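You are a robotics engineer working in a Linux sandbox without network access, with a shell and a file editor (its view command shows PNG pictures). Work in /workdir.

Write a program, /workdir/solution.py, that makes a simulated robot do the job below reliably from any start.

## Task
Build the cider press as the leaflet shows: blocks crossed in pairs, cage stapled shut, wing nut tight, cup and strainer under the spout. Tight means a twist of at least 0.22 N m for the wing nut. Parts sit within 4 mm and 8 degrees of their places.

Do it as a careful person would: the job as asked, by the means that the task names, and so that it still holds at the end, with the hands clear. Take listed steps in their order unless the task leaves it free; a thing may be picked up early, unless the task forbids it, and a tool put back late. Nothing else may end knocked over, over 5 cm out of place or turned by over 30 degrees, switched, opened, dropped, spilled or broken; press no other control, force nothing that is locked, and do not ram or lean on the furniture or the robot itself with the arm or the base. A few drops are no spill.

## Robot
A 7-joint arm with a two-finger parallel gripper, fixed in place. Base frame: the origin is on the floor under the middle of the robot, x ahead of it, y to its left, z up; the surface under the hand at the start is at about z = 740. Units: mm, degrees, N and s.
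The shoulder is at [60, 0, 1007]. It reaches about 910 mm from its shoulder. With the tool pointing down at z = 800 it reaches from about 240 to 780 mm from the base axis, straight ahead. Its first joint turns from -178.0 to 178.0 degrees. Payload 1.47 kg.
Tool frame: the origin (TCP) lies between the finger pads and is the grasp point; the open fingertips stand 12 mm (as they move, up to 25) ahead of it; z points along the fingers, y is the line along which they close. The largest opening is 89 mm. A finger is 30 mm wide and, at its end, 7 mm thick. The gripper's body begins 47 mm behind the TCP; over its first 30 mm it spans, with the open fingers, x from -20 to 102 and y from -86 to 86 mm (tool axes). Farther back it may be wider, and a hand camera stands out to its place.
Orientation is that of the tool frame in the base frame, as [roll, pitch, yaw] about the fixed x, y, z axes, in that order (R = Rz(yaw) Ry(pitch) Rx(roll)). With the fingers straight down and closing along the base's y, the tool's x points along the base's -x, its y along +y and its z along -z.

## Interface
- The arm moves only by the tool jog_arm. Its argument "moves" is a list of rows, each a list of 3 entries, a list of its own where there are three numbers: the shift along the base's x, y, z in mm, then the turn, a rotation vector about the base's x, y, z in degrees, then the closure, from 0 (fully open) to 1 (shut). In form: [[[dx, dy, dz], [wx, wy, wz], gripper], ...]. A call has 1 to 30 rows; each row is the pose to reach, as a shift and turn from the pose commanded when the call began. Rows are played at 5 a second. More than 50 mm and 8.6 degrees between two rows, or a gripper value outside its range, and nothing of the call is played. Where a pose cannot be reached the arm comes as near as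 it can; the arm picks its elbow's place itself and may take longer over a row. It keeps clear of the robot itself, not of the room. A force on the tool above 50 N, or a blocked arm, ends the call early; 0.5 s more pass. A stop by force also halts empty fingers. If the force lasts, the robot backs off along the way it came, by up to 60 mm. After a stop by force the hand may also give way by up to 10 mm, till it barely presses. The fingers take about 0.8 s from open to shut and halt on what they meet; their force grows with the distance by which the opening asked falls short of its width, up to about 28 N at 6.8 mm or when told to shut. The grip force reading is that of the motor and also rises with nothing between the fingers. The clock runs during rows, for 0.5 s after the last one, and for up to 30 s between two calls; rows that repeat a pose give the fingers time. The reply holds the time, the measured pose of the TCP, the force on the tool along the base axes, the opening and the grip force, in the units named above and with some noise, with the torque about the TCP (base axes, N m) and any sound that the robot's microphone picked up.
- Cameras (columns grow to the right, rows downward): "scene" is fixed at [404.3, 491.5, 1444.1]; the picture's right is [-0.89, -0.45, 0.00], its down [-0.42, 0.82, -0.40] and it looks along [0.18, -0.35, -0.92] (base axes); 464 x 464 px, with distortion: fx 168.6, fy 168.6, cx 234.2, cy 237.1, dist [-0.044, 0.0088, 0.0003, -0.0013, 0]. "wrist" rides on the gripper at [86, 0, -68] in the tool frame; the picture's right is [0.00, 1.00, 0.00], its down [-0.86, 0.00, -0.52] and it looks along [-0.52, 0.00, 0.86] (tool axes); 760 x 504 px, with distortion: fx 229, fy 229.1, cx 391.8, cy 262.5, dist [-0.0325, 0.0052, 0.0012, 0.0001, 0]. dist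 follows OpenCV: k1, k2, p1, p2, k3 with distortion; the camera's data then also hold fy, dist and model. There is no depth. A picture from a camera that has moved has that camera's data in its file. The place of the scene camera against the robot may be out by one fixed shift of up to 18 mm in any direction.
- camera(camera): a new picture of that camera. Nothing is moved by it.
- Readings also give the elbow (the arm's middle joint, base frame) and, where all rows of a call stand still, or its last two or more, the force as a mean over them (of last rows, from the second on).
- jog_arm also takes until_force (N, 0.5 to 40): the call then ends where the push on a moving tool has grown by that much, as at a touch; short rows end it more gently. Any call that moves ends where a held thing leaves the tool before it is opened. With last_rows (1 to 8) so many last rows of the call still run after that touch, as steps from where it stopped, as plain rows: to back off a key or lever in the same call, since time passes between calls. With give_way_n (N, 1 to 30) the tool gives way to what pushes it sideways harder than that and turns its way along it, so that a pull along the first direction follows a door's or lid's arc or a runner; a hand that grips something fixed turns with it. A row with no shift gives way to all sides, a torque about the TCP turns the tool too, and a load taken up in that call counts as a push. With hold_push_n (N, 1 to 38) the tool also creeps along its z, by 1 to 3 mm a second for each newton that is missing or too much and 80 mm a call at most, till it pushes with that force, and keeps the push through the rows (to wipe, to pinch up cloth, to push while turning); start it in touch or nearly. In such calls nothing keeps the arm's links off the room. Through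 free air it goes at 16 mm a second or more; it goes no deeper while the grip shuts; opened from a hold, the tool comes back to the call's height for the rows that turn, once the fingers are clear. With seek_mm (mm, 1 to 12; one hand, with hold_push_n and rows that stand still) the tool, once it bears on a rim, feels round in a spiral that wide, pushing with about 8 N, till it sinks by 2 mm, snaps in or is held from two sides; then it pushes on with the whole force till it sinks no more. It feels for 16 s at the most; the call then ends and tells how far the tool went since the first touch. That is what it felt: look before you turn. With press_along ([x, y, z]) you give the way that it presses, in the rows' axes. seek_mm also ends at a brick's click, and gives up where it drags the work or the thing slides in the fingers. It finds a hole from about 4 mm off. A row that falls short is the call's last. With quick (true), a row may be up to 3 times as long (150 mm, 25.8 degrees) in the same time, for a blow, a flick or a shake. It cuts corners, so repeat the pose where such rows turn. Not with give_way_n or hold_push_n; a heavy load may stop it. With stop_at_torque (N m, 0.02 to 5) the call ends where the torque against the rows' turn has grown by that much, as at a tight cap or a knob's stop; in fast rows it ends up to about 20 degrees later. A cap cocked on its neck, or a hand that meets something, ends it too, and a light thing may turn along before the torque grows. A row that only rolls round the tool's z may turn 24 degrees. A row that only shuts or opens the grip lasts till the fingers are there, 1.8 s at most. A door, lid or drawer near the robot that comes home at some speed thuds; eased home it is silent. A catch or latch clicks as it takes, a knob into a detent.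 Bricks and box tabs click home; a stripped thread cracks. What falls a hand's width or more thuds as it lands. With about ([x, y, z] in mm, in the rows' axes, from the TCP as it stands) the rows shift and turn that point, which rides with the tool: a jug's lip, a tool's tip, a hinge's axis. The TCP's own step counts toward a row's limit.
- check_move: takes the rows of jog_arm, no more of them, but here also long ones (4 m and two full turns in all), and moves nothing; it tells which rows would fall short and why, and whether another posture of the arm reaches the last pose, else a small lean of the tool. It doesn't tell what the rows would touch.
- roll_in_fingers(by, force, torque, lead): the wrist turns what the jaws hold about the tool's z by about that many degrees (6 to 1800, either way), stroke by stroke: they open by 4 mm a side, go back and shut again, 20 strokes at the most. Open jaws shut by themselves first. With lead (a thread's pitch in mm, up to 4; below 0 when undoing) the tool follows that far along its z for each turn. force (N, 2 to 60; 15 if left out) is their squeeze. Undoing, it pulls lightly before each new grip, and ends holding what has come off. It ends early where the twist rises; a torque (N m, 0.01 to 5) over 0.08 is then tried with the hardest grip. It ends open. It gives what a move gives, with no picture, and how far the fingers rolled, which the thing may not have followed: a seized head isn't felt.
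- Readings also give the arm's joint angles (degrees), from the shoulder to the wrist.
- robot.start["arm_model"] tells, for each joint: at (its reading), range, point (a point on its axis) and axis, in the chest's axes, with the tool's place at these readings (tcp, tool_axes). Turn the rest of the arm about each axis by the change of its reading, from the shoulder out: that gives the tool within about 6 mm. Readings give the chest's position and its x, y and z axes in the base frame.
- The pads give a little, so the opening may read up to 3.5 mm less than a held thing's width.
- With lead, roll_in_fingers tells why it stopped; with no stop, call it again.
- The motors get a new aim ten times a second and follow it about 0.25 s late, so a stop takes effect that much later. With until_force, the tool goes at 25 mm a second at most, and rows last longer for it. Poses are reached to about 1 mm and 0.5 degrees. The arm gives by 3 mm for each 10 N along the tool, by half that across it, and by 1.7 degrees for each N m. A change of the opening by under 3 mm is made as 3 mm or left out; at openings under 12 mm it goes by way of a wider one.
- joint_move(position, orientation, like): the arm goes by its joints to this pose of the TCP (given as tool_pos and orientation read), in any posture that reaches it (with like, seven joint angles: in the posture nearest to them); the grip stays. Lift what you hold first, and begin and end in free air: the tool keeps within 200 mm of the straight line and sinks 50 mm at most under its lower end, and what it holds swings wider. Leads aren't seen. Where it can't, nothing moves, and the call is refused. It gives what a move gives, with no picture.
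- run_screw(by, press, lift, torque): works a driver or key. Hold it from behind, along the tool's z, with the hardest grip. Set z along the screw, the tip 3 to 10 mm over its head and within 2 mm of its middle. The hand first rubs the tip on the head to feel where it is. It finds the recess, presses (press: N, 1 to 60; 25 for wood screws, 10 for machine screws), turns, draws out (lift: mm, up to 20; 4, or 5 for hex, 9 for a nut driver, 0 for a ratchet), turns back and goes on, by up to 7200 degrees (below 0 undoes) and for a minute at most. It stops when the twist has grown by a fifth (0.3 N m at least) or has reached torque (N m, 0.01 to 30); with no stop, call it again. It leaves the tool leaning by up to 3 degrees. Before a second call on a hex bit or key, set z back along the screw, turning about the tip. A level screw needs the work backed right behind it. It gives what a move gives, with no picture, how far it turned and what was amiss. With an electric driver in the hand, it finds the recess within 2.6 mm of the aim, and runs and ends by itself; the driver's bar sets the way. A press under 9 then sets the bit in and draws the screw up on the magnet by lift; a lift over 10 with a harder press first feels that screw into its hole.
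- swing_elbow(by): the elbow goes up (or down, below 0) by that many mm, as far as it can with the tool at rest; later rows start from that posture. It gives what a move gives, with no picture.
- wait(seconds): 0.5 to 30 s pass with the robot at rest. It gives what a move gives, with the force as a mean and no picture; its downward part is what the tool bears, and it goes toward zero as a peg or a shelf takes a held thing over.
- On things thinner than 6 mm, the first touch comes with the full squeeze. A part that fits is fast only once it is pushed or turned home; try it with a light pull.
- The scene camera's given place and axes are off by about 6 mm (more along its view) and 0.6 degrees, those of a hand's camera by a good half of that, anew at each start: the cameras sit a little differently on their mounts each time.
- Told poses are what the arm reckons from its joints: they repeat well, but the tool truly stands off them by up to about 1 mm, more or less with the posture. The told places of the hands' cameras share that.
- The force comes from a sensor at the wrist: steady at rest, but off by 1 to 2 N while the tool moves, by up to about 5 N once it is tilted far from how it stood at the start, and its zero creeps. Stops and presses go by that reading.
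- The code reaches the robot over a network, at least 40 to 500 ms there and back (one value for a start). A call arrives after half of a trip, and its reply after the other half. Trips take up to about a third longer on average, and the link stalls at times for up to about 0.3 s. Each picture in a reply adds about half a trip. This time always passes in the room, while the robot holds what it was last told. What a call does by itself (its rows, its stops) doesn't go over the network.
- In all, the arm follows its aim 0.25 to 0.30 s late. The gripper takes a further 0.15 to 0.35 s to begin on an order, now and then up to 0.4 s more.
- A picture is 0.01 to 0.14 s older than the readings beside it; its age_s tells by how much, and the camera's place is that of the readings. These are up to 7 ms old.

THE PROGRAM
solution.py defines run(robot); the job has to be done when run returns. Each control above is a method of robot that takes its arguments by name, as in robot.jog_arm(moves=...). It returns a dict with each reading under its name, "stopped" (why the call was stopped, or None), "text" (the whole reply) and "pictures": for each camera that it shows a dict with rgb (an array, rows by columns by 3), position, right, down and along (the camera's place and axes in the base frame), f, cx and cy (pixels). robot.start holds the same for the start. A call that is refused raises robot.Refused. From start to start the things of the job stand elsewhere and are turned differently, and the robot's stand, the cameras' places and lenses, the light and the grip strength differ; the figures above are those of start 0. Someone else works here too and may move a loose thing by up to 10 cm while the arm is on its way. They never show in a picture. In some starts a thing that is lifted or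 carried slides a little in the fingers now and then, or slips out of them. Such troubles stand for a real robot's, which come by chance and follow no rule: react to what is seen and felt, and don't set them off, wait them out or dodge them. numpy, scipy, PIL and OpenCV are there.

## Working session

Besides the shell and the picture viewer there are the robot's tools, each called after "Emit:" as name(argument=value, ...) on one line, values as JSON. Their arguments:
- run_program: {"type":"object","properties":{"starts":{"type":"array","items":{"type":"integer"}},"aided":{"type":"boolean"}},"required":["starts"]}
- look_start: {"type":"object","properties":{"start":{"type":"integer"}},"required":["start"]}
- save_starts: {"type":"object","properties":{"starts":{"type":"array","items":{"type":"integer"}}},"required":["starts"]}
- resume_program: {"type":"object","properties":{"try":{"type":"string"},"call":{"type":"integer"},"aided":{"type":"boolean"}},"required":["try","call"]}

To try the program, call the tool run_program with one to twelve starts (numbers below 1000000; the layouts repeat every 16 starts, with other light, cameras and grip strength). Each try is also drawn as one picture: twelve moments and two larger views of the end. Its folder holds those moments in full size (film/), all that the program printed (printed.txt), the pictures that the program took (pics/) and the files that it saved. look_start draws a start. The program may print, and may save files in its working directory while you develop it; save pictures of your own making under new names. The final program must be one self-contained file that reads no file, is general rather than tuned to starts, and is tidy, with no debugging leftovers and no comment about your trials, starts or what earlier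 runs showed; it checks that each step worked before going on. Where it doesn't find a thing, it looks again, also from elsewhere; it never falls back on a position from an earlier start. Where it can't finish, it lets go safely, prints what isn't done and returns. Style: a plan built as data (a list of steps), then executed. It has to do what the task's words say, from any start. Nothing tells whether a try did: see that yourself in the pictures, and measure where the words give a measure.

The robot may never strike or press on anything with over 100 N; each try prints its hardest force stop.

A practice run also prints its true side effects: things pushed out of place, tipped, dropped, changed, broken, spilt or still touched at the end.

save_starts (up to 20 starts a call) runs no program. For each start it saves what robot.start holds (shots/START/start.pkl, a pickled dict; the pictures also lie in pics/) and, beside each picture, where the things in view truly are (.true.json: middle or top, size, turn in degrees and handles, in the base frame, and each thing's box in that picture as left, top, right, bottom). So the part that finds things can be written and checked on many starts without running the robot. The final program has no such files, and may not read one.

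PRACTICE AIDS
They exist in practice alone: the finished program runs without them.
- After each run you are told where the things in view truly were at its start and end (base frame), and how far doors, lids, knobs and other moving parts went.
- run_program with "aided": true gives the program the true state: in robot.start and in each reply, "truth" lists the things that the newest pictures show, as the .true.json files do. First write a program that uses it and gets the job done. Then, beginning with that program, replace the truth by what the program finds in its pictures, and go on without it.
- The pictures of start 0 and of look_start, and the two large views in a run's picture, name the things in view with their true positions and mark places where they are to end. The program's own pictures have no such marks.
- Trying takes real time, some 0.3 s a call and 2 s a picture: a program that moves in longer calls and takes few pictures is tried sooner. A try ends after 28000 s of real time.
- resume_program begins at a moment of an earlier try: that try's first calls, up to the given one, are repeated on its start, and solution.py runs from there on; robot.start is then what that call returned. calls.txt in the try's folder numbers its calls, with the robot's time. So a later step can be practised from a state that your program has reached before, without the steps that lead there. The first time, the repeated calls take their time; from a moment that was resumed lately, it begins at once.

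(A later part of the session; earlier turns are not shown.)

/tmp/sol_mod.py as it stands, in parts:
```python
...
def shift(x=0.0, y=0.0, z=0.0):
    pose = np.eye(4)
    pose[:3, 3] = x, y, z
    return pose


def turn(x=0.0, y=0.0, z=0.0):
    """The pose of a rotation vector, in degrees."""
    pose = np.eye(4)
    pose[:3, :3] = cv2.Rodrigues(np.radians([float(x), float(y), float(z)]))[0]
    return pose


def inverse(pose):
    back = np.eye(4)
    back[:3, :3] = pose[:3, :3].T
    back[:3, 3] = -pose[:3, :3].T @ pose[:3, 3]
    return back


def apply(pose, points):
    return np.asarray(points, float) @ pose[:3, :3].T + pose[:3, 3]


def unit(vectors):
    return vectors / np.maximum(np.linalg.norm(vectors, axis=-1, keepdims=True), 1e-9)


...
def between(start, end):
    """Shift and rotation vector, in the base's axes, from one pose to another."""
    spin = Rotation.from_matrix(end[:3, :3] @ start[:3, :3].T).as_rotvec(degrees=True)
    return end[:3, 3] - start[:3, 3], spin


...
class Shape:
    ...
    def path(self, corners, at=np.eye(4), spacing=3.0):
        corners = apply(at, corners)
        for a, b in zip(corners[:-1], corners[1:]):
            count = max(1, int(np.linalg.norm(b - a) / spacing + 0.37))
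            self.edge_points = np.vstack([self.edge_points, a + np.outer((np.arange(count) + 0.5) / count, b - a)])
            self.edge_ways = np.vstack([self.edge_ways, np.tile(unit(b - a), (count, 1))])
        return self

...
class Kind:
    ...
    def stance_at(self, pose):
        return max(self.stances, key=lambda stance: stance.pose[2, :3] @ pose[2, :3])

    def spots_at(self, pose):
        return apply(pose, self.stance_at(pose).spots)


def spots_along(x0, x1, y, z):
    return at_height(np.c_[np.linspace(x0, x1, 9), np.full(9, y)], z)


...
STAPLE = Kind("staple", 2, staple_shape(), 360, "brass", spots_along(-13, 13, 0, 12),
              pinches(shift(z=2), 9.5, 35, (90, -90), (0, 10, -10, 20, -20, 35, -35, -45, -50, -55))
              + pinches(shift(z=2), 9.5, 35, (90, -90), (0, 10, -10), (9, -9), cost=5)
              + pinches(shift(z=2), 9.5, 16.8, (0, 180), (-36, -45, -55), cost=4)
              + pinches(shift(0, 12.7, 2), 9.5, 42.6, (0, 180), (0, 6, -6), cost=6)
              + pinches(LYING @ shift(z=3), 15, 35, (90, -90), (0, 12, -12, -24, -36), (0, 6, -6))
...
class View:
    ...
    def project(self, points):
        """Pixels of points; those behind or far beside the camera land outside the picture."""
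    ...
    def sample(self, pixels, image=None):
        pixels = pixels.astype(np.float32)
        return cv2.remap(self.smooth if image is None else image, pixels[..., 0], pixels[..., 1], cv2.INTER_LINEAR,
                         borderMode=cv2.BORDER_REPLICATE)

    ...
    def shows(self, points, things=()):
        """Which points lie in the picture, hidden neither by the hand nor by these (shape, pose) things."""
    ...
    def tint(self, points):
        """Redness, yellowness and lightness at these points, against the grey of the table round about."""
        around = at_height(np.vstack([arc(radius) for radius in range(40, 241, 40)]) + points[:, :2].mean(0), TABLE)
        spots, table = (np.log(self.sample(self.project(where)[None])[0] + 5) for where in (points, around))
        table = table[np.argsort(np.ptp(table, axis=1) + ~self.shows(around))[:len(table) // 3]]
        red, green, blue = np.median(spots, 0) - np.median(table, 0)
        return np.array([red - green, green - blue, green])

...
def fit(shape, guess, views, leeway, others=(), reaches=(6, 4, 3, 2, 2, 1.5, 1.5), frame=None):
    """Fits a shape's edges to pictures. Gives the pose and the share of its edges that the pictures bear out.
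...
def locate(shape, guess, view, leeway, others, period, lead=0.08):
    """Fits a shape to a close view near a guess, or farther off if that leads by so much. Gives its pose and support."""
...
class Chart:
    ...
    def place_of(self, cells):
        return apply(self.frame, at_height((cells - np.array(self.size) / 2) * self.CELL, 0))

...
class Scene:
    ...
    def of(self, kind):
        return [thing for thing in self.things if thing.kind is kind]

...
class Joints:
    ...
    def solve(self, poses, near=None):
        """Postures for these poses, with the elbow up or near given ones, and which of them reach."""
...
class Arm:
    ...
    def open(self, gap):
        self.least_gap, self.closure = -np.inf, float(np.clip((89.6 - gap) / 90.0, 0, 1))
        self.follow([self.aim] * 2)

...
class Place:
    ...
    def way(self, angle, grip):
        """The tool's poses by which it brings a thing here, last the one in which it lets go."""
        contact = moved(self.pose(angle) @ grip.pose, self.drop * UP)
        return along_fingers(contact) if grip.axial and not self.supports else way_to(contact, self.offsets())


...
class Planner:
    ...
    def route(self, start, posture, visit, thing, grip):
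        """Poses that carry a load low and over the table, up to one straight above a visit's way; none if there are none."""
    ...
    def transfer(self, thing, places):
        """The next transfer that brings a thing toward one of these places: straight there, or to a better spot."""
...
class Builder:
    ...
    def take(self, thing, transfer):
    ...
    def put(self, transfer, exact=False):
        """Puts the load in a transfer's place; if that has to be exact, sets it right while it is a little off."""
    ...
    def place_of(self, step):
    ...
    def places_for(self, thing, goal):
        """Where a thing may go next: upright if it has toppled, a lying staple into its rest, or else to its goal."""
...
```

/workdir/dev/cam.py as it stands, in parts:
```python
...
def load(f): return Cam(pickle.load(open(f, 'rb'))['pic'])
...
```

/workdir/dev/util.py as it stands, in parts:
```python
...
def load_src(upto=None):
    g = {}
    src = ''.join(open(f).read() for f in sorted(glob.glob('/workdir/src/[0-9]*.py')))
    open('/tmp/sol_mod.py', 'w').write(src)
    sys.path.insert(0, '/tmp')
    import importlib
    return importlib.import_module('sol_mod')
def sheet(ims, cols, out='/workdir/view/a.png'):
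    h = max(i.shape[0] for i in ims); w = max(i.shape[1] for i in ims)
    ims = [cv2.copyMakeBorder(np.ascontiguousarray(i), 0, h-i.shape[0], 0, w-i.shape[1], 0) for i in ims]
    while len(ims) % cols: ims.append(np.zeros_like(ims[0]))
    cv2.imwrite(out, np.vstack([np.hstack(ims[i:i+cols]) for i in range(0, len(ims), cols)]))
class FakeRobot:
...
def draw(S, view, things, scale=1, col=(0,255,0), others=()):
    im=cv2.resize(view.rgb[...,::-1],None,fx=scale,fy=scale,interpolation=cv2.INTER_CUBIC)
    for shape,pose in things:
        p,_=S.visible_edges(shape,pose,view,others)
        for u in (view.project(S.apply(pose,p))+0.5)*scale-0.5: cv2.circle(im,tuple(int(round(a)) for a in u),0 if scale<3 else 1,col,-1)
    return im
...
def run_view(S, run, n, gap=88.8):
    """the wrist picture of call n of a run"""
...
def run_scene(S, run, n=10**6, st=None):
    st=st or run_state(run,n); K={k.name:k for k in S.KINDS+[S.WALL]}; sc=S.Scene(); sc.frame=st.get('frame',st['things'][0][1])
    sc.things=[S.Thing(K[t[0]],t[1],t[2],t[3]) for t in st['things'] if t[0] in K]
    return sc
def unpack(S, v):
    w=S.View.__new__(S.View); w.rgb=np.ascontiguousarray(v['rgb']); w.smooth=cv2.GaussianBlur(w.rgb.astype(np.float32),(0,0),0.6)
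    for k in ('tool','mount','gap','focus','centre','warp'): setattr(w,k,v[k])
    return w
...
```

```bash
cd /workdir; cat > dev/t_rel.py <<'EOF'
import sys; sys.path.insert(0,'/workdir/dev')
from util import *
S=load_src(); np.set_printoptions(precision=1,suppress=True,linewidth=190)
rel=pickle.load(open('/tmp/rel.pkl','rb'))['staple']; out=[]
for run,n,sups,z,ok in rel:
    try: v=run_view(S,run,n,43.9)
    except Exception as e: print(run,n,'ERR',e); continue
    if v.tool[2,3]<950: continue
    sc=run_scene(S,run,n); halves=sc.of(S.CAGE); press=sc.of(S.PRESS)[0]
    bodies=lambda but:[t.body for t in sc.things if t is not but and (t.kind is not S.STAPLE)]
    for h in halves:
        pose,share=S.fit(h.kind.shape,h.pose,[v],(3,3,0.7,0.3,0.3,3),bodies(h))
        if share>0.45: h.pose=pose
    l=np.vstack([S.apply(h.pose,S.LUGS) for h in halves]); a,b=l[np.argsort(np.linalg.norm(l-v.tool[:3,3],axis=1))[:2]]
    goal=S.shift(*(a+b)/2)@S.turn(z=np.degrees(np.arctan2(*(b-a)[1::-1])))@S.inverse(S.LYING)
    out.append((run,n,sups,z,ok,dict(rgb=v.rgb,tool=v.tool,mount=v.mount,gap=v.gap,focus=v.focus,centre=v.centre,warp=v.warp),goal,[(t.kind.name,t.pose) for t in sc.things if t.kind is not S.STAPLE]))
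pickle.dump(out,open('/workdir/dev/staple_rel.pkl','wb')); print(len(out))
EOF
python dev/t_rel.py
cat > dev/t_rel2.py <<'EOF'
import sys; sys.path.insert(0,'/workdir/dev')
from util import *
S=load_src(); np.set_printoptions(precision=1,suppress=True,linewidth=190)
K={k.name:k for k in S.KINDS+[S.WALL]}; sh=S.STAPLE.shape; ims=[]
for run,n,sups,z,ok,v,goal,th in pickle.load(open('/workdir/dev/staple_rel.pkl','rb')):
    v=unpack(S,v); others=[(K[a].shape,b) for a,b in th]
    p,s=S.locate(sh,goal,v,(3,3,0.5,0.3,0.3,4),others,360,0.25)
    d,r=S.between(goal@S.shift(*sh.middle),p@S.shift(*sh.middle)); R=v.tool[:3,:3]
    ax=S.unit(R[:,0]*(1,1,0)); 
    pts=S.apply(p,sh.skin); pts=pts[v.shows(pts,[(sh,p)]+others)]
    c=v.sample(v.project(pts)[None])[0]; br=np.median((c[:,1]-c[:,2])/(c[:,1]+c[:,2]+25))
    print(run[:3],run[9:],n,sups,z,'' if ok else 'REDO','| toward cam %.1f side %.1f z %.1f sup %.2f brass %.2f'%(d@ax,d@R[:,1],d[2],s,br),len(pts))
    if not ok:
        u=v.project(S.apply(goal,sh.middle)).astype(int); im=draw(S,v,[(sh,goal)],6,others=others); ims.append(im[6*u[1]-170:6*u[1]+170,6*u[0]-250:6*u[0]+250])
sheet(ims,4,'/tmp/a.png')
EOF
python dev/t_rel2.py
```

```text
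79
018 26 343 [0.78] -1.6  | toward cam -0.2 side 0.2 z -0.0 sup 0.84 brass 0.38 40
018 26 414 [0.84] -1.4  | toward cam -0.0 side 0.3 z -0.1 sup 0.79 brass 0.37 40
018 28 345 [1.0] -0.1  | toward cam -0.1 side -0.9 z 0.0 sup 1.00 brass 0.35 39
018 28 416 [0.88] -1.2  | toward cam 0.6 side -0.2 z 0.0 sup 0.88 brass 0.36 36
018 30 495 [0.66, 0.72] -4.7  | toward cam 0.8 side 0.2 z -0.0 sup 0.66 brass 0.43 40
018 30 540 [0.66, 0.82] -1.2  | toward cam -1.2 side 0.4 z 0.1 sup 0.73 brass 0.37 41
018 38 451 [0.54, 0.56] 0.2  | toward cam -1.0 side -0.6 z 0.0 sup 0.54 brass 0.33 43
018 38 542 [0.63, 0.72] -0.5  | toward cam -0.1 side 0.1 z -0.1 sup 0.62 brass 0.35 41
019 27 387 [0.75] -1.9  | toward cam 0.5 side 0.5 z 0.0 sup 0.65 brass 0.35 52
019 27 430 [0.72] -0.9  | toward cam 0.2 side -0.6 z -0.1 sup 0.72 brass 0.32 42
019 29 365 [0.57, 0.71] -1.1 REDO | toward cam -0.2 side -0.2 z -0.0 sup 0.67 brass 0.37 40
019 29 374 [0.7, 0.84] -1.6 REDO | toward cam -0.9 side 0.0 z 0.0 sup 0.75 brass 0.38 40
019 29 383 [0.73] -2.3  | toward cam 0.4 side 0.9 z 0.0 sup 0.73 brass 0.39 40
019 29 456 [0.69, 0.66] -1.5  | toward cam -1.1 side -0.4 z -0.0 sup 0.68 brass 0.35 40
019 31 362 [0.71, 0.69] -0.3  | toward cam -1.3 side -0.3 z 0.0 sup 0.95 brass 0.36 43
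019 31 434 [0.76] -1.5  | toward cam 0.2 side -0.2 z -0.1 sup 0.76 brass 0.31 42
019 32 362 [0.79] -0.6  | toward cam -0.8 side -0.1 z 0.0 sup 0.79 brass 0.37 40
019 32 434 [0.47, 0.48] -3.4 REDO | toward cam 14.8 side -4.6 z 0.0 sup 0.46 brass 0.03 36
019 34 394 [0.77] 0.1  | toward cam -0.6 side 0.4 z -0.1 sup 0.79 brass 0.37 43
019 34 483 [0.83] -0.1  | toward cam 0.2 side -0.2 z -0.0 sup 0.82 brass 0.32 42
019 35 376 [0.82] -0.5  | toward cam -1.1 side 0.6 z 0.0 sup 0.80 brass 0.35 41
019 35 421 [0.69, 0.68] -0.8  | toward cam 0.7 side 0.4 z 0.0 sup 0.80 brass 0.31 40
019 36 328 [0.78] -0.5  | toward cam -0.1 side -0.3 z -0.0 sup 0.77 brass 0.37 45
019 36 372 [0.63, 0.75] -0.2  | toward cam 0.4 side -0.3 z -0.1 sup 0.70 brass 0.29 42
019 37 361 [1.0] -0.4  | toward cam -1.1 side -0.9 z 0.0 sup 1.00 brass 0.34 40
019 39 369 [0.77] -2.2  | toward cam -1.4 side 0.2 z 0.0 sup 0.72 brass 0.37 40
019 39 434 [0.63, 0.62] -1.1  | toward cam -1.5 side 0.2 z -0.0 sup 0.63 brass 0.31 40
019 40 384 [0.88] -0.2  | toward cam 1.0 side -0.7 z 0.0 sup 0.85 brass 0.25 67
019 40 456 [0.57, 0.75] -1.4 REDO | toward cam -0.0 side 0.2 z -0.2 sup 0.58 brass 0.34 43
019 40 473 [0.77] -3.1  | toward cam -1.5 side 0.1 z -0.0 sup 0.52 brass 0.37 42
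019 41 343 [0.77] -0.6  | toward cam 0.3 side -0.1 z 0.1 sup 0.71 brass 0.36 49
019 41 415 [0.86] -0.6  | toward cam 0.3 side 0.4 z -0.0 sup 0.89 brass 0.33 42
021 42 470 [0.71, 0.79] 0.0  | toward cam -1.0 side -0.6 z 0.0 sup 0.74 brass 0.40 40
021 42 541 [0.59, 0.64] -0.3  | toward cam -0.2 side 0.1 z 0.0 sup 0.59 brass 0.36 40
021 43 387 [0.79] -0.2  | toward cam 0.7 side 0.0 z 0.1 sup 0.79 brass 0.27 58
021 43 430 [0.79] -1.0  | toward cam 0.1 side -0.5 z -0.1 sup 0.79 brass 0.28 42
021 44 347 [1.0] -0.4  | toward cam -1.3 side -0.4 z -0.0 sup 1.00 brass 0.35 40
021 44 417 [0.97] -0.3  | toward cam 0.9 side -0.4 z 0.0 sup 0.97 brass 0.36 36
021 45 458 [0.9] -0.2  | toward cam -0.2 side 0.2 z -0.0 sup 0.86 brass 0.36 40
021 45 550 [0.81] -1.1  | toward cam -1.6 side -0.8 z 0.0 sup 0.85 brass 0.34 40
021 46 375 [0.53, 0.75] -0.9 REDO | toward cam -0.9 side 0.6 z -0.0 sup 0.80 brass 0.39 40
021 46 384 [0.71, 0.86] -2.2 REDO | toward cam -1.4 side 0.5 z 0.0 sup 0.85 brass 0.38 40
021 46 393 [0.77] -2.5  | toward cam 0.5 side -0.5 z 0.0 sup 0.72 brass 0.41 40
021 46 461 [0.72] -1.7  | toward cam 0.2 side -0.5 z -0.1 sup 0.77 brass 0.36 41
021 47 383 [0.82] -4.2  | toward cam -0.6 side 0.1 z -0.0 sup 0.78 brass 0.35 43
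021 48 353 [0.63, 0.81] -0.5 REDO | toward cam -0.0 side -0.5 z 0.0 sup 0.64 brass 0.38 40
021 48 362 [0.64, 0.72] -1.8  | toward cam -1.0 side 0.1 z -0.0 sup 0.70 brass 0.37 40
021 48 463 [0.86] -0.6  | toward cam -0.2 side -0.4 z -0.1 sup 0.86 brass 0.31 42
021 49 346 [0.73] -0.5  | toward cam -0.1 side 0.2 z -0.0 sup 0.74 brass 0.37 42
021 49 419 [0.75] -1.0  | toward cam -0.8 side -0.3 z -0.1 sup 0.72 brass 0.36 42
021 50 384 [0.87] -0.6  | toward cam -0.5 side 0.6 z -0.0 sup 0.90 brass 0.31 43
021 50 453 [0.76] -1.2  | toward cam 0.9 side -0.5 z -0.1 sup 0.80 brass 0.27 42
021 51 385 [0.66, 0.85] -1.2 REDO | toward cam -0.7 side -0.7 z -0.0 sup 0.66 brass 0.36 42
021 51 398 [0.76] -2.0  | toward cam -1.2 side -0.2 z 0.1 sup 0.67 brass 0.38 40
021 51 443 [0.75] -1.1  | toward cam -0.9 side 0.3 z 0.0 sup 0.83 brass 0.32 41
021 52 543 [0.78] -0.9  | toward cam 0.0 side 0.5 z -0.2 sup 0.76 brass 0.33 53
021 52 586 [0.85] -0.6  | toward cam -0.5 side -0.5 z -0.1 sup 0.81 brass 0.32 42
022 53 357 [0.73] -0.1  | toward cam 0.8 side -0.5 z 0.0 sup 0.82 brass 0.35 38
022 53 429 [0.73] 0.1  | toward cam 0.6 side -0.3 z 0.0 sup 0.71 brass 0.33 38
022 54 334 [0.64, 0.78] 0.0  | toward cam -0.0 side -0.5 z -0.1 sup 0.73 brass 0.34 54
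022 54 378 [0.64, 0.9] -0.3  | toward cam -0.6 side -0.4 z -0.1 sup 0.71 brass 0.32 41
022 55 341 [0.85] -0.5  | toward cam -0.9 side -0.4 z -0.0 sup 0.89 brass 0.35 40
022 55 408 [0.65, 0.81] -1.4  | toward cam -1.0 side -0.1 z -0.1 sup 0.82 brass 0.33 40
022 56 424 [0.83] -0.7  | toward cam 0.0 side -0.1 z -0.0 sup 0.78 brass 0.36 47
022 56 503 [0.67, 0.83] -1.5 REDO | toward cam -0.5 side -0.4 z -0.1 sup 0.71 brass 0.38 40
022 56 520 [0.55, 0.96] -3.7 REDO | toward cam -0.8 side -0.2 z 0.0 sup 0.59 brass 0.35 42
022 56 541 [0.46, 0.28] -4.3  | toward cam -1.3 side 1.2 z 0.0 sup 0.45 brass 0.08 42
022 57 360 [0.58, 0.65] -0.5  | toward cam 1.1 side 0.4 z -0.0 sup 0.58 brass 0.22 64
022 57 434 [0.76] -0.9  | toward cam 1.6 side 0.1 z -0.0 sup 0.79 brass 0.23 42
022 58 404 [0.61, 0.66] -0.9  | toward cam 0.5 side -0.1 z -0.0 sup 0.55 brass 0.37 42
022 58 475 [0.61, 0.78] -1.3  | toward cam -1.2 side 0.4 z -0.0 sup 0.73 brass 0.32 41
022 59 632 [0.69, 0.81] -0.4  | toward cam -0.4 side 0.0 z -0.0 sup 0.68 brass 0.37 43
022 59 696 [0.77] -3.3  | toward cam 0.5 side -0.4 z -0.1 sup 0.78 brass 0.34 42
022 60 344 [0.94] -1.1  | toward cam -0.4 side -0.6 z 0.0 sup 0.94 brass 0.33 38
022 60 414 [0.89] -1.2  | toward cam 0.8 side -0.1 z 0.1 sup 0.89 brass 0.34 36
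022 61 377 [0.68, 0.78] -0.7  | toward cam -0.9 side -0.1 z 0.0 sup 0.76 brass 0.38 40
022 61 445 [0.71, 0.76] -2.0  | toward cam -0.7 side -0.5 z 0.0 sup 0.75 brass 0.34 40
022 62 364 [0.69, 0.81] -0.5  | toward cam -1.0 side -0.3 z -0.0 sup 0.86 brass 0.38 40
022 62 412 [0.85] -1.4  | toward cam -0.8 side -0.2 z -0.0 sup 0.85 brass 0.34 43
```

View /tmp/a.png

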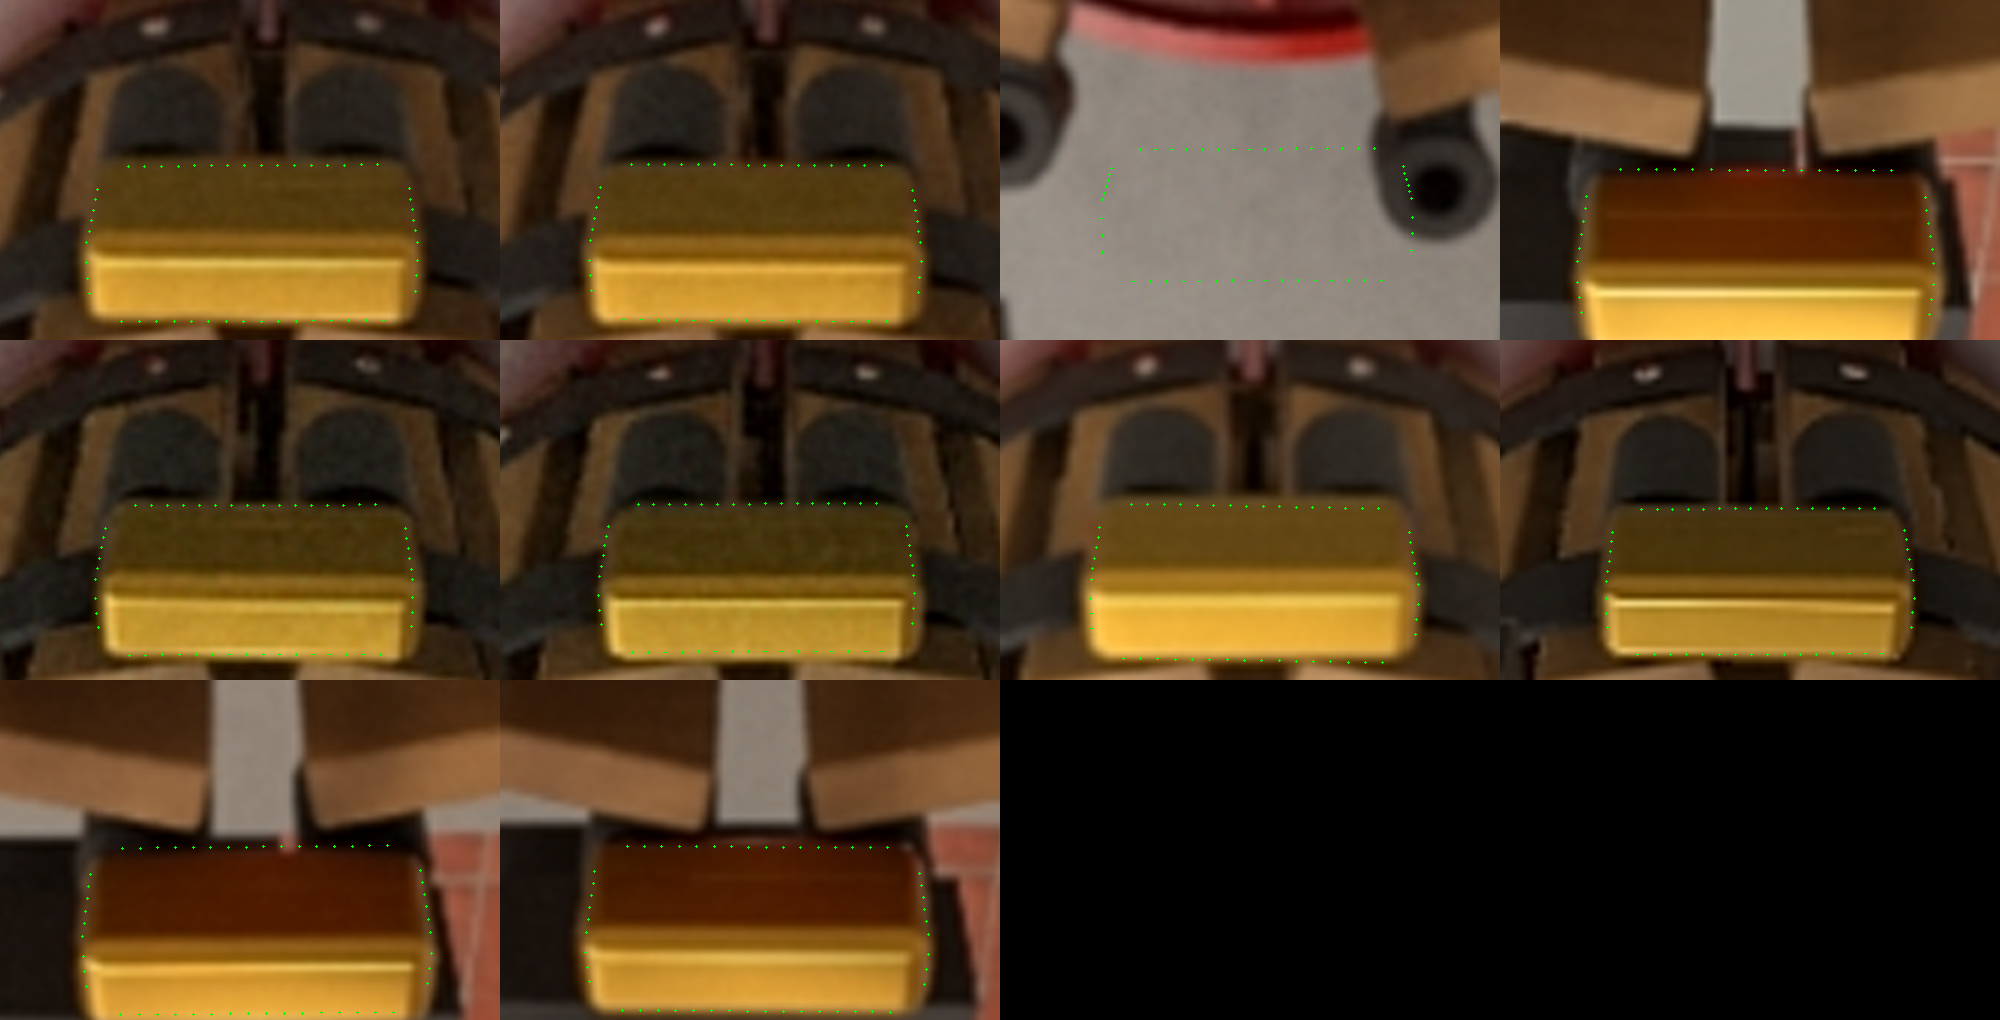

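```bash
cd /workdir; cat > dev/t_rel3.py <<'EOF'
import sys; sys.path.insert(0,'/workdir/dev')
from util import *
S=load_src(); np.set_printoptions(precision=2,suppress=True,linewidth=190)
K={k.name:k for k in S.KINDS+[S.WALL]}; sh=S.STAPLE.shape; A=[];B=[]
for run,n,sups,z,ok,v,goal,th in pickle.load(open('/workdir/dev/staple_rel.pkl','rb')):
    v=unpack(S,v); sp=S.STAPLE.spots_at(goal)
    A.append(v.tint(sp))
    if A[-1][1]<0.8: print(run,n,A[-1])
    for m in (5,4,6):
        try: w=run_view(S,run,n-m,36); B.append(w.tint(sp)); break
        except ValueError: pass
print(S.STAPLE.stances.index(S.STAPLE.stance_at(goal)))
print(np.percentile(A,(0,3,10,50,100),axis=0)); print(np.percentile(B,(0,50,90,97,100),axis=0))
EOF
python dev/t_rel3.py
```

```text
019_start32 434 [-0.03 -0.02 -0.  ]
019_start37 361 [ 0.26  0.8  -0.12]
019_start40 473 [0.15 0.48 0.17]
021_start44 347 [ 0.18  0.26 -0.67]
022_start53 429 [ 0.38  0.73 -0.42]
022_start56 520 [0.12 0.69 0.24]
022_start56 541 [ 0.02 -0.02 -1.49]
022_start60 344 [ 0.24  0.49 -0.56]
0
[[-0.03 -0.02 -1.76]
 [ 0.13  0.34 -1.72]
 [ 0.23  0.85 -1.65]
 [ 0.27  1.12 -0.75]
 [ 1.16  1.61  0.24]]
[[-0.12 -0.19 -2.73]
 [ 0.12  0.04 -1.22]
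 [ 0.41  0.42 -0.93]
 [ 0.53  1.14 -0.5 ]
 [ 0.62  1.48  0.01]]
```

```bash
cd /workdir; cat > dev/t_63.py <<'EOF'
import sys; sys.path.insert(0,'/workdir/dev')
from util import *
S=load_src(); np.set_printoptions(precision=0,suppress=True,linewidth=190)
def lean(p): return round(-np.degrees(np.arcsin(p[2,0])))
start=pickle.load(open('/workdir/shots/15/start.pkl','rb'))
for run,p,yaw in (('022_start47',(499.4,255.6,740),-59),('022_start63',(558.9,289.9,740),-62)):
    sc=run_scene(S,run,340); b=S.Builder(FakeRobot(start)); b.scene=b.planner.scene=sc; b.press=sc.of(S.PRESS)[0]; pl=b.planner
    th=min(sc.of(S.STAPLE),key=lambda t:abs(t.pose[1,3]+168)); th.pose=S.shift(*p)@S.turn(z=yaw)
    step=[s for s in S.PLAN if s.name=='staple 1'][0]; goal=b.place_of(step)
    tr=pl.transfer(th,b.places_for(th,goal)); print(run,lean(tr.take.way[-1]),lean(tr.put.way[-1]),tr.cost,tr.put.way[-1][:3,3],tr.take.posture,tr.put.posture)
    q0=pl.joints.solve([tr.take.way[0]],[tr.take.posture])[0][0]
    r=pl.route(tr.take.way[0],q0,tr.put,th,tr.grip); q=q0
    for i,x in enumerate(r):
        q=pl.joints.solve([x],[q])[0][0]
        if i%3==0: print(i,x[:3,3],x[:3,2]*10,q)
EOF
python dev/t_63.py; grep -h 'skim' runs/02[12]_start*/log.txt | awk '{print $3}' | sort | uniq -c; grep 'skim False' runs/0[12][0-9]_start*/log.txt | cut -c1-120; sed -n 360,378p runs/022_start63/calls.txt
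```

```text
022_start47 -55 35 3.6638698873704447 [ 632. -422.  805.] [ 31. -21.  -0. 147.   6.  -1.  -6.] [-42.  14.   0.  90.  29.  52. 125.]
0 [492. 251. 813.] [ 7.  4. -6.] [ 30.  29.  -0. 153.  -2. -57.   0.]
3 [539. 207. 891.] [ 7.  3. -6.] [ 25.  10.  -0. 152.   3. -35.   6.]
6 [581. 154. 958.] [ 7.  2. -6.] [ 24.   0.  -0. 145.  30. -16.  -6.]
9 [615.  98. 964.] [ 7.  1. -7.] [  20.    9.   -0.  114.  137.  -15. -103.]
12 [640.  40. 981.] [ 7. -0. -7.] [  10.   14.   -0.  101.  160.  -23. -118.]
15 [658. -19. 976.] [ 6. -1. -8.] [   3.   20.   -0.   92.  166.  -28. -113.]
18 [669. -78. 962.] [ 6. -1. -8.] [  -4.   26.   -0.   85.  170.  -32. -107.]
21 [ 674. -134.  926.] [ 6. -2. -8.] [-11.  32.   0.  79. 171. -33. -99.]
24 [ 674. -188.  898.] [ 5. -2. -8.] [-18.  39.   1.  72. 171. -36. -92.]
27 [ 671. -239.  856.] [ 5. -1. -9.] [-25.  47.   3.  65. 171. -37. -84.]
30 [ 664. -289.  831.] [ 5. -1. -9.] [-32.  56.   6.  54. 171. -42. -76.]
33 [ 655. -337.  834.] [ 5. -1. -9.] [-38.  66.   8.  36. 171. -52. -67.]
36 [ 643. -385.  839.] [ 5. -0. -8.] [-45.  70.  11.  34. 171. -63. -61.]
39 [ 632. -422.  836.] [ 6. -0. -8.] [-46.  88.  14.  34. 171. -91. -57.]
022_start63 -55 35 4.185343840500511 [ 632. -419.  805.] [ 28. -21.   0. 147. -17.  -1.  17.] [-42.  14.   0.  90.  29.  52. 125.]
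0 [502. 260. 811.] [ 7.  4. -6.] [ 32.  30.   1. 150.   5. -56.  -0.]
3 [547. 215. 891.] [ 7.  3. -6.] [ 28.  12.   1. 150.  12. -34.   3.]
6 [589. 162. 953.] [ 7.  2. -7.] [ 28.   4.   0. 140.  48. -17. -18.]
9 [621. 106. 965.] [ 7.  1. -7.] [ 21.  11.   0. 112. 132. -17. -94.]
12 [647.  46. 967.] [ 7. -0. -7.] [  11.   16.    1.  100.  154.  -23. -107.]
15 [664. -12. 967.] [ 6. -1. -8.] [   3.   22.    1.   91.  163.  -29. -107.]
18 [675. -73. 958.] [ 6. -1. -8.] [  -4.   28.    1.   82.  170.  -33. -102.]
21 [ 679. -129.  919.] [ 6. -1. -8.] [-11.  34.   1.  78. 171. -34. -95.]
24 [ 680. -183.  835.] [ 5. -1. -8.] [-18.  44.   2.  75. 171. -29. -88.]
27 [ 675. -237.  831.] [ 5. -1. -9.] [-26.  50.   4.  65. 171. -35. -82.]
30 [ 668. -289.  831.] [ 5. -1. -9.] [-33.  57.   7.  52. 171. -43. -74.]
33 [ 657. -340.  839.] [ 5. -1. -9.] [-38.  69.  10.  34. 171. -55. -65.]
36 [ 642. -390.  839.] [ 5. -0. -8.] [-45.  71.  13.  34. 171. -64. -59.]
      2 False
    511 True
     21 in
runs/019_start32/log.txt:[403]   skim False q [ 43.6  27.1 -15.3 122.4  21.6 -11.7  29.5]
runs/022_start47/log.txt:[405]   skim False q [-51.7  77.7  66.1  28.2 130.4 -60.3 -40.2]
runs/022_start63/log.txt:[373]   skim False q [-175.5  -42.9  130.4   95.1  -56.3  -40.2  175.7]
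360 812.8 s camera
361 817.8 s joint_move
362 819.6 s jog_arm
363 822.5 s jog_arm
364 826.4 s jog_arm
365 826.7 s camera
366 830.2 s jog_arm
367 832.2 s jog_arm
368 834.0 s jog_arm
369 838.8 s jog_arm
370 840.3 s swing_elbow
371 844.3 s jog_arm
372 845.5 s swing_elbow
373 847.5 s jog_arm
374 848.7 s jog_arm
375 850.1 s jog_arm
376 961.9 s jog_arm
377 967.0 s jog_arm
378 968.7 s jog_arm
```

```bash
cd /workdir; cat dev/t_plan.py; cat dev/par.sh; cat dev/exp_shove.py | head -40; cat src/10_geometry.py | sed -n 1,110p
```

```text
import sys; sys.path.insert(0,'/workdir/dev')
from util import *
S=load_src(); np.set_printoptions(precision=0,suppress=True,linewidth=160)
def lean(p): return np.degrees(np.arcsin(p[2,0]))*-1
def layout(s):
    run=[r for r in ('021_start%d'%(s+32),'021_start%d'%(s+48),'019_start%d'%(s+32),'018_start%d'%(s+32),'016_start%d'%s,'016_start%d'%(s+16),'014_start%d'%s,'015_start%d'%s) if os.path.exists('/workdir/runs/'+r)][0]
    st=pickle.load(open(sorted(glob.glob(f'/workdir/runs/{run}/state[0-9]*.pkl'))[1],'rb'))
    start=pickle.load(open('/workdir/shots/%d/start.pkl'%s,'rb')); sc=run_scene(S,run,st=st)
    return sc,S.Planner(S.Joints(start),sc,start['pictures']['scene']['position'])
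if __name__=='__main__':
  for s in map(int,sys.argv[1:]):
    sc,pl=layout(s); out=[]; T=time.time(); press=sc.of(S.PRESS)[0].pose
    def go(th,places,name):
        for _ in range(3):
            tr=pl.transfer(th,places)
            if not tr: out.append(name+':NONE'); return False
            r=pl.route(tr.take.way[0],tr.take.posture,tr.put,th,tr.grip)
            load=S.apply(S.inverse(tr.grip.pose),th.kind.shape.corners); hs=[S.apply(p,load)[:,2].min()-740 for p in r]
            out.append('%s%s:%.0f%s'%(name,'' if tr.place in places else '*',tr.cost,'' if r else '[HIGH]'))
            th.pose=tr.place.pose(tr.put.angle); th.way_out=tr.place.way_out()
            if tr.place in places: return True
    for st in S.PLAN:
        if st.action!="install": continue
        loose=sorted([t for t in sc.of(st.kind) if not t.built],key=lambda t:abs(np.hypot(t.middle[0]-60,t.middle[1])-480))
        if not loose: out.append(st.name+' missing'); continue
        th=loose[0]; nm=st.name.replace('half-moon board ','m').replace('cage half ','c').replace('block','b').replace('staple','s').replace(' ','')[:3]
        pc=S.Place([sc.of(S.PRESS)[0]],lambda:press@st.pose,st.period,st.approach,lying=S.LYING if st.kind is S.STAPLE else np.eye(4),most_lean=15 if st.kind is S.NUT else 90)
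        if st.kind is S.STAPLE and sc.of(S.REST):
            r=sc.of(S.REST)[0]; sl=[S.Place([r],lambda x=x:r.pose@S.shift(x,0,S.REST_TOP)@S.turn(z=90),180,((0,0,23),),drop=14,lying=S.LYING,most_lean=58) for x in(24,-24)]
            sl=[p for p in sl if pl.leads_on(th,p,pc)]; go(th,sl,'r%d'%len(sl))
        if not go(th,[pc],nm): th.pose=pc.pose(0)
        th.built=True
    print(s,'%.0fs'%(time.time()-T),' '.join(out),flush=True)
#!/bin/bash
export OMP_NUM_THREADS=1 OPENBLAS_NUM_THREADS=1
(timeout 570 python3 $1 0 1 2 3 4 5 6 7 > /tmp/o1.txt 2>&1 & sleep 1; timeout 570 python3 $1 8 9 10 11 12 13 14 15 > /tmp/o2.txt 2>&1; wait); cat /tmp/o1.txt /tmp/o2.txt
def _run(robot):
    b = Builder(robot); b.do(PLAN[0])
    for kind in (STAPLE, BLOCK, MOON, NUT, CAGE, CUP):
        try:
            th = b.choose(kind); b.find_again(th); b.make_room(th); b.find_again(th)
        except Setback as e: L('setback', e)
    th = b.scene.of(STAPLE)[1]
    for grips in ([g for g in STAPLE.grips if g.width == 16.8 and abs(_lean(g.pose)) == a] for a in (36, 45, 55)):
        try:
            b.find_again(th); th.failed = tuple(g for g in STAPLE.grips if g not in grips)
            tr = b.planner.transfer(th, b.planner.free_places(th))
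            if tr: b.take(th, tr); b.put(tr)
            else: L('no transfer')
        except Setback as e:
            L('setback', e)
            if isinstance(e, Slip): b.lose(b.load)
    b.retire()
from contextlib import suppress
from copy import copy
from dataclasses import dataclass, field, replace
from functools import cached_property, lru_cache
from itertools import cycle, dropwhile, islice, product
from operator import itemgetter

import cv2
import numpy as np
from scipy import fft, linalg
from scipy.spatial import ConvexHull
from scipy.spatial.transform import Rotation

# ------------------------------------------------------------------ geometry

UP = np.array([0.0, 0.0, 1.0])


def shift(x=0.0, y=0.0, z=0.0):
    pose = np.eye(4)
    pose[:3, 3] = x, y, z
    return pose


def turn(x=0.0, y=0.0, z=0.0):
    """The pose of a rotation vector, in degrees."""
    pose = np.eye(4)
    pose[:3, :3] = cv2.Rodrigues(np.radians([float(x), float(y), float(z)]))[0]
    return pose


def inverse(pose):
    back = np.eye(4)
    back[:3, :3] = pose[:3, :3].T
    back[:3, 3] = -pose[:3, :3].T @ pose[:3, 3]
    return back


def apply(pose, points):
    return np.asarray(points, float) @ pose[:3, :3].T + pose[:3, 3]


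def unit(vectors):
    return vectors / np.maximum(np.linalg.norm(vectors, axis=-1, keepdims=True), 1e-9)


def wrap(degrees):
    return (degrees + 180.0) % 360.0 - 180.0


def yaw_of(pose):
    return np.degrees(np.arctan2(pose[1, 0], pose[0, 0]))


def between(start, end):
    """Shift and rotation vector, in the base's axes, from one pose to another."""
    spin = Rotation.from_matrix(end[:3, :3] @ start[:3, :3].T).as_rotvec(degrees=True)
    return end[:3, 3] - start[:3, 3], spin


def apart(start, end):
    """Distance and angle between two poses."""
    return tuple(np.linalg.norm(part) for part in between(start, end))


def moved(pose, by, spin=(0, 0, 0)):
    """A pose shifted, and turned about its own origin, in the base's axes."""
    return shift(*(pose[:3, 3] + by)) @ turn(*spin) @ shift(*-pose[:3, 3]) @ pose


def spun(pose, angle, about=None):
    """A pose turned about the vertical through a point, or through its origin."""
    about = pose[:3, 3] if about is None else about
    return shift(*about) @ turn(z=angle) @ shift(*-about) @ pose


def level(pose):
    """A pose at the same place and with the same heading, but level."""
    return shift(*pose[:3, 3]) @ turn(z=yaw_of(pose))


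def steps_to(start, end, length, angle):
    """Poses along the straight way, the end included, no more than that length and angle apart."""
    by, spin = between(start, end)
    count = max(1, int(np.ceil(max(np.linalg.norm(by) / length, np.linalg.norm(spin) / angle))))
    return [moved(start, by * share, spin * share) for share in np.arange(1, count + 1) / count]


def arc(radius, first=0.0, last=360.0, count=25):
    angles = np.radians(np.linspace(first, last, count))
    return radius * np.c_[np.cos(angles), np.sin(angles)]


def at_height(outline, z):
    return np.c_[outline, np.full(len(outline), float(z))]


def skin(corners, spacing):
    """Points all over the surface of a convex solid."""
    points = []
    for a, b, c in corners[ConvexHull(corners).simplices]:
        count = int(max(np.linalg.norm([b - a, c - a, c - b], axis=1)) / (spacing / 2)) + 1
        points += [a + (i * (b - a) + j * (c - a)) / count for i in range(count + 1) for j in range(count + 1 - i)]
    points = np.vstack([corners, points])
    thinned = np.unique(np.floor(points / spacing), axis=0, return_index=True)[1]
    return np.vstack([corners, points[thinned]])


class Shape:
    """A rigid thing: convex solids, which hide and obstruct, and the edges that a picture shows."""
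```

```bash
cd /workdir; cat > dev/t_rel3.py <<'EOF'
import sys; sys.path.insert(0,'/workdir/dev')
from util import *
S=load_src(); np.set_printoptions(precision=2,suppress=True,linewidth=190)
K={k.name:k for k in S.KINDS+[S.WALL]}; sh=S.STAPLE.shape; A=[];B=[]
def br(v,pose):
    c=v.sample(v.project(S.apply(pose,S.spots_along(-13,13,0,6)))[None])[0]
    return np.median((c[:,1]-c[:,2])/(c[:,1]+c[:,2]+25))
for run,n,sups,z,ok,v,goal,th in pickle.load(open('/workdir/dev/staple_rel.pkl','rb')):
    v=unpack(S,v); A.append(br(v,goal))
    if A[-1]<0.3: print(run,n,A[-1])
    for m in (5,4,6):
        try: w=run_view(S,run,n-m,36); B.append(br(w,goal)); break
        except ValueError: pass
print(np.sort(A)); print(np.sort(B))
EOF
python dev/t_rel3.py
for f in runs/02[12]_start*/log.txt runs/019_start*/log.txt; do awk '/ take /{t=$0} /skim/{if (t ~ /lean -(4[05-9]|5[0-9]) /) print substr(FILENAME,6,11), substr(t,index(t,"lean"),16), $0}' $f; done | cut -c1-120 | awk 'NR%3==0' | head -50
```

```text
019_start32 434 0.033320364
022_start56 541 0.07691122
[0.03 0.08 0.45 0.45 0.45 0.45 0.45 0.46 0.46 0.46 0.46 0.47 0.47 0.47 0.47 0.47 0.47 0.47 0.47 0.47 0.47 0.47 0.47 0.48 0.48 0.48 0.48 0.48 0.48 0.48 0.49 0.49 0.49 0.49 0.49 0.49 0.49
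 0.5  0.5  0.5  0.5  0.5  0.5  0.5  0.5  0.51 0.51 0.51 0.51 0.51 0.52 0.52 0.52 0.52 0.52 0.52 0.52 0.52 0.52 0.52 0.52 0.52 0.53 0.53 0.53 0.53 0.53 0.53 0.54 0.54 0.54 0.54 0.55 0.56
 0.58 0.6  0.6  0.61 0.61]
[-0.    0.    0.    0.02  0.02  0.02  0.02  0.02  0.03  0.03  0.03  0.03  0.03  0.03  0.03  0.03  0.03  0.03  0.03  0.04  0.04  0.04  0.04  0.04  0.04  0.04  0.04  0.04  0.04  0.04  0.04
  0.04  0.04  0.04  0.04  0.04  0.05  0.05  0.05  0.05  0.05  0.05  0.05  0.05  0.06  0.06  0.06  0.06  0.06  0.06  0.07  0.07  0.07  0.07  0.07  0.07  0.07  0.07  0.07  0.07  0.08  0.08
  0.08  0.09  0.09  0.09  0.1   0.1   0.12  0.13  0.13  0.16  0.2   0.3   0.43  0.44  0.45  0.52  0.57]
021_start43 lean -55 -> 35 s [356]   skim True q [-30.4  35.8 -14.9  98.4  62.8  34.6  89.3]
021_start44 lean -50 -> 40 s [389]   skim True q [  6.8  58.8  -5.6  60.5  50.3  38.6 106. ]
021_start45 lean -55 -> 35 s [348]   skim True q [ 20.   32.5  17.8  96.3 -11.7  53.1  42. ]
021_start45 lean -50 -> 40 s [522]   skim True q [-26.2  25.  -17.7 116.3  81.   32.2  70. ]
021_start46 lean -48 -> -48  [638]   skim True q [   1.3   42.    11.5   85.3   29.7   85.3 -137. ]
021_start47 lean -55 -> 35 s [448] SETBACK in skim : it slipped out of the fingers
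021_start49 lean -55 -> 35 s [319]   skim True q [-43.2  35.8  -8.5  97.3  57.7  36.9  86.2]
021_start50 lean -50 -> 40 s [356]   skim True q [-49.6  26.   18.4 116.2  69.2  14.7  80. ]
021_start51 lean -55 -> 35 s [357]   skim True q [-25.4  25.  -17.8 115.2  70.6  31.1  80.1]
021_start52 lean -55 -> 35 s [559]   skim True q [-34.8  35.2  -9.2  98.9  59.1  32.   91. ]
022_start47 lean -55 -> 35 s [322]   skim True q [-38.6  41.   -1.6  89.6  49.6  30.  101.2]
022_start53 lean -48 -> -48  [349]   skim True q [ -56.7   39.    26.9   65.2   23.9  105.2 -119.9]
022_start53 lean -48 -> -48  [421]   skim True q [-15.2 -30.3   6.4 147.3 -50.8  64.4 104.4]
022_start55 lean -48 -> -48  [89]   skim True q [ 73.5  61.8  -7.1  52.6 -30.   98.1 133. ]
022_start56 lean -55 -> 35 s [393]   skim True q [-36.5  42.  -13.6  88.   58.5  39.1  91.8]
022_start57 lean -55 -> 35 s [406]   skim True q [-51.1  41.7  14.7  91.5  32.9  24.3 110.5]
022_start58 lean -55 -> 35 s [376]   skim True q [-32.5  14.9   2.6 129.3  74.2  16.9  80.8]
022_start59 lean -55 -> 35 s [475]   skim True q [-31.2  35.6 -14.   98.5  62.1  34.2  90.3]
022_start59 lean -55 -> 35 s [601]   skim True q [-45.3  34.5   3.4 100.2  50.3  27.4  95.2]
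022_start61 lean -48 -> -48  [260]   skim True q [  19.3   54.8   16.3   69.4   27.9   83.4 -127.9]
022_start62 lean -55 -> 35 s [337]   skim True q [-38.5  36.  -14.3  97.3  61.8  39.1  84.3]
022_start63 lean -48 -> -48  [258]   skim True q [ 38.3  10.7 -15.7 101.1 -40.5  90.7 120.1]
019_start27 lean -55 -> 35 s [403]   skim True q [-45.4  34.8   3.3  99.6  50.   28.   95.6]
019_start29 lean -55 -> 35 s [428]   skim True q [-32.   24.3 -10.3 115.5  67.1  28.1  82.2]
019_start31 lean -55 -> 35 s [406]   skim True q [-42.   40.9   3.   90.2  44.9  28.7 103.4]
019_start34 lean -48 -> -48  [101]   skim True q [ 74.8  38.8 -21.2  96.8 -31.   72.7 131.8]
019_start34 lean -55 -> 35 s [367]   skim True q [-37.9  25.3   5.8 115.4  59.9  18.3  92.1]
019_start35 lean -55 -> 35 s [348]   skim True q [-39.7  23.8  -1.7 116.   63.7  25.6  83.3]
019_start36 lean -55 -> 35 s [344]   skim True q [-34.1  35.2 -10.5  98.8  60.6  32.7  90.4]
019_start39 lean -55 -> 35 s [337]   skim True q [-54.7  24.4  14.9 117.   54.2  20.6  89.2]
019_start40 lean -55 -> 35 s [426]   skim True q [-47.2  41.2   0.8  88.7  46.4  33.8  97.7]
019_start41 lean -55 -> 35 s [387]   skim True q [-49.   41.5  11.6  90.8  36.2  26.  108.6]
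```

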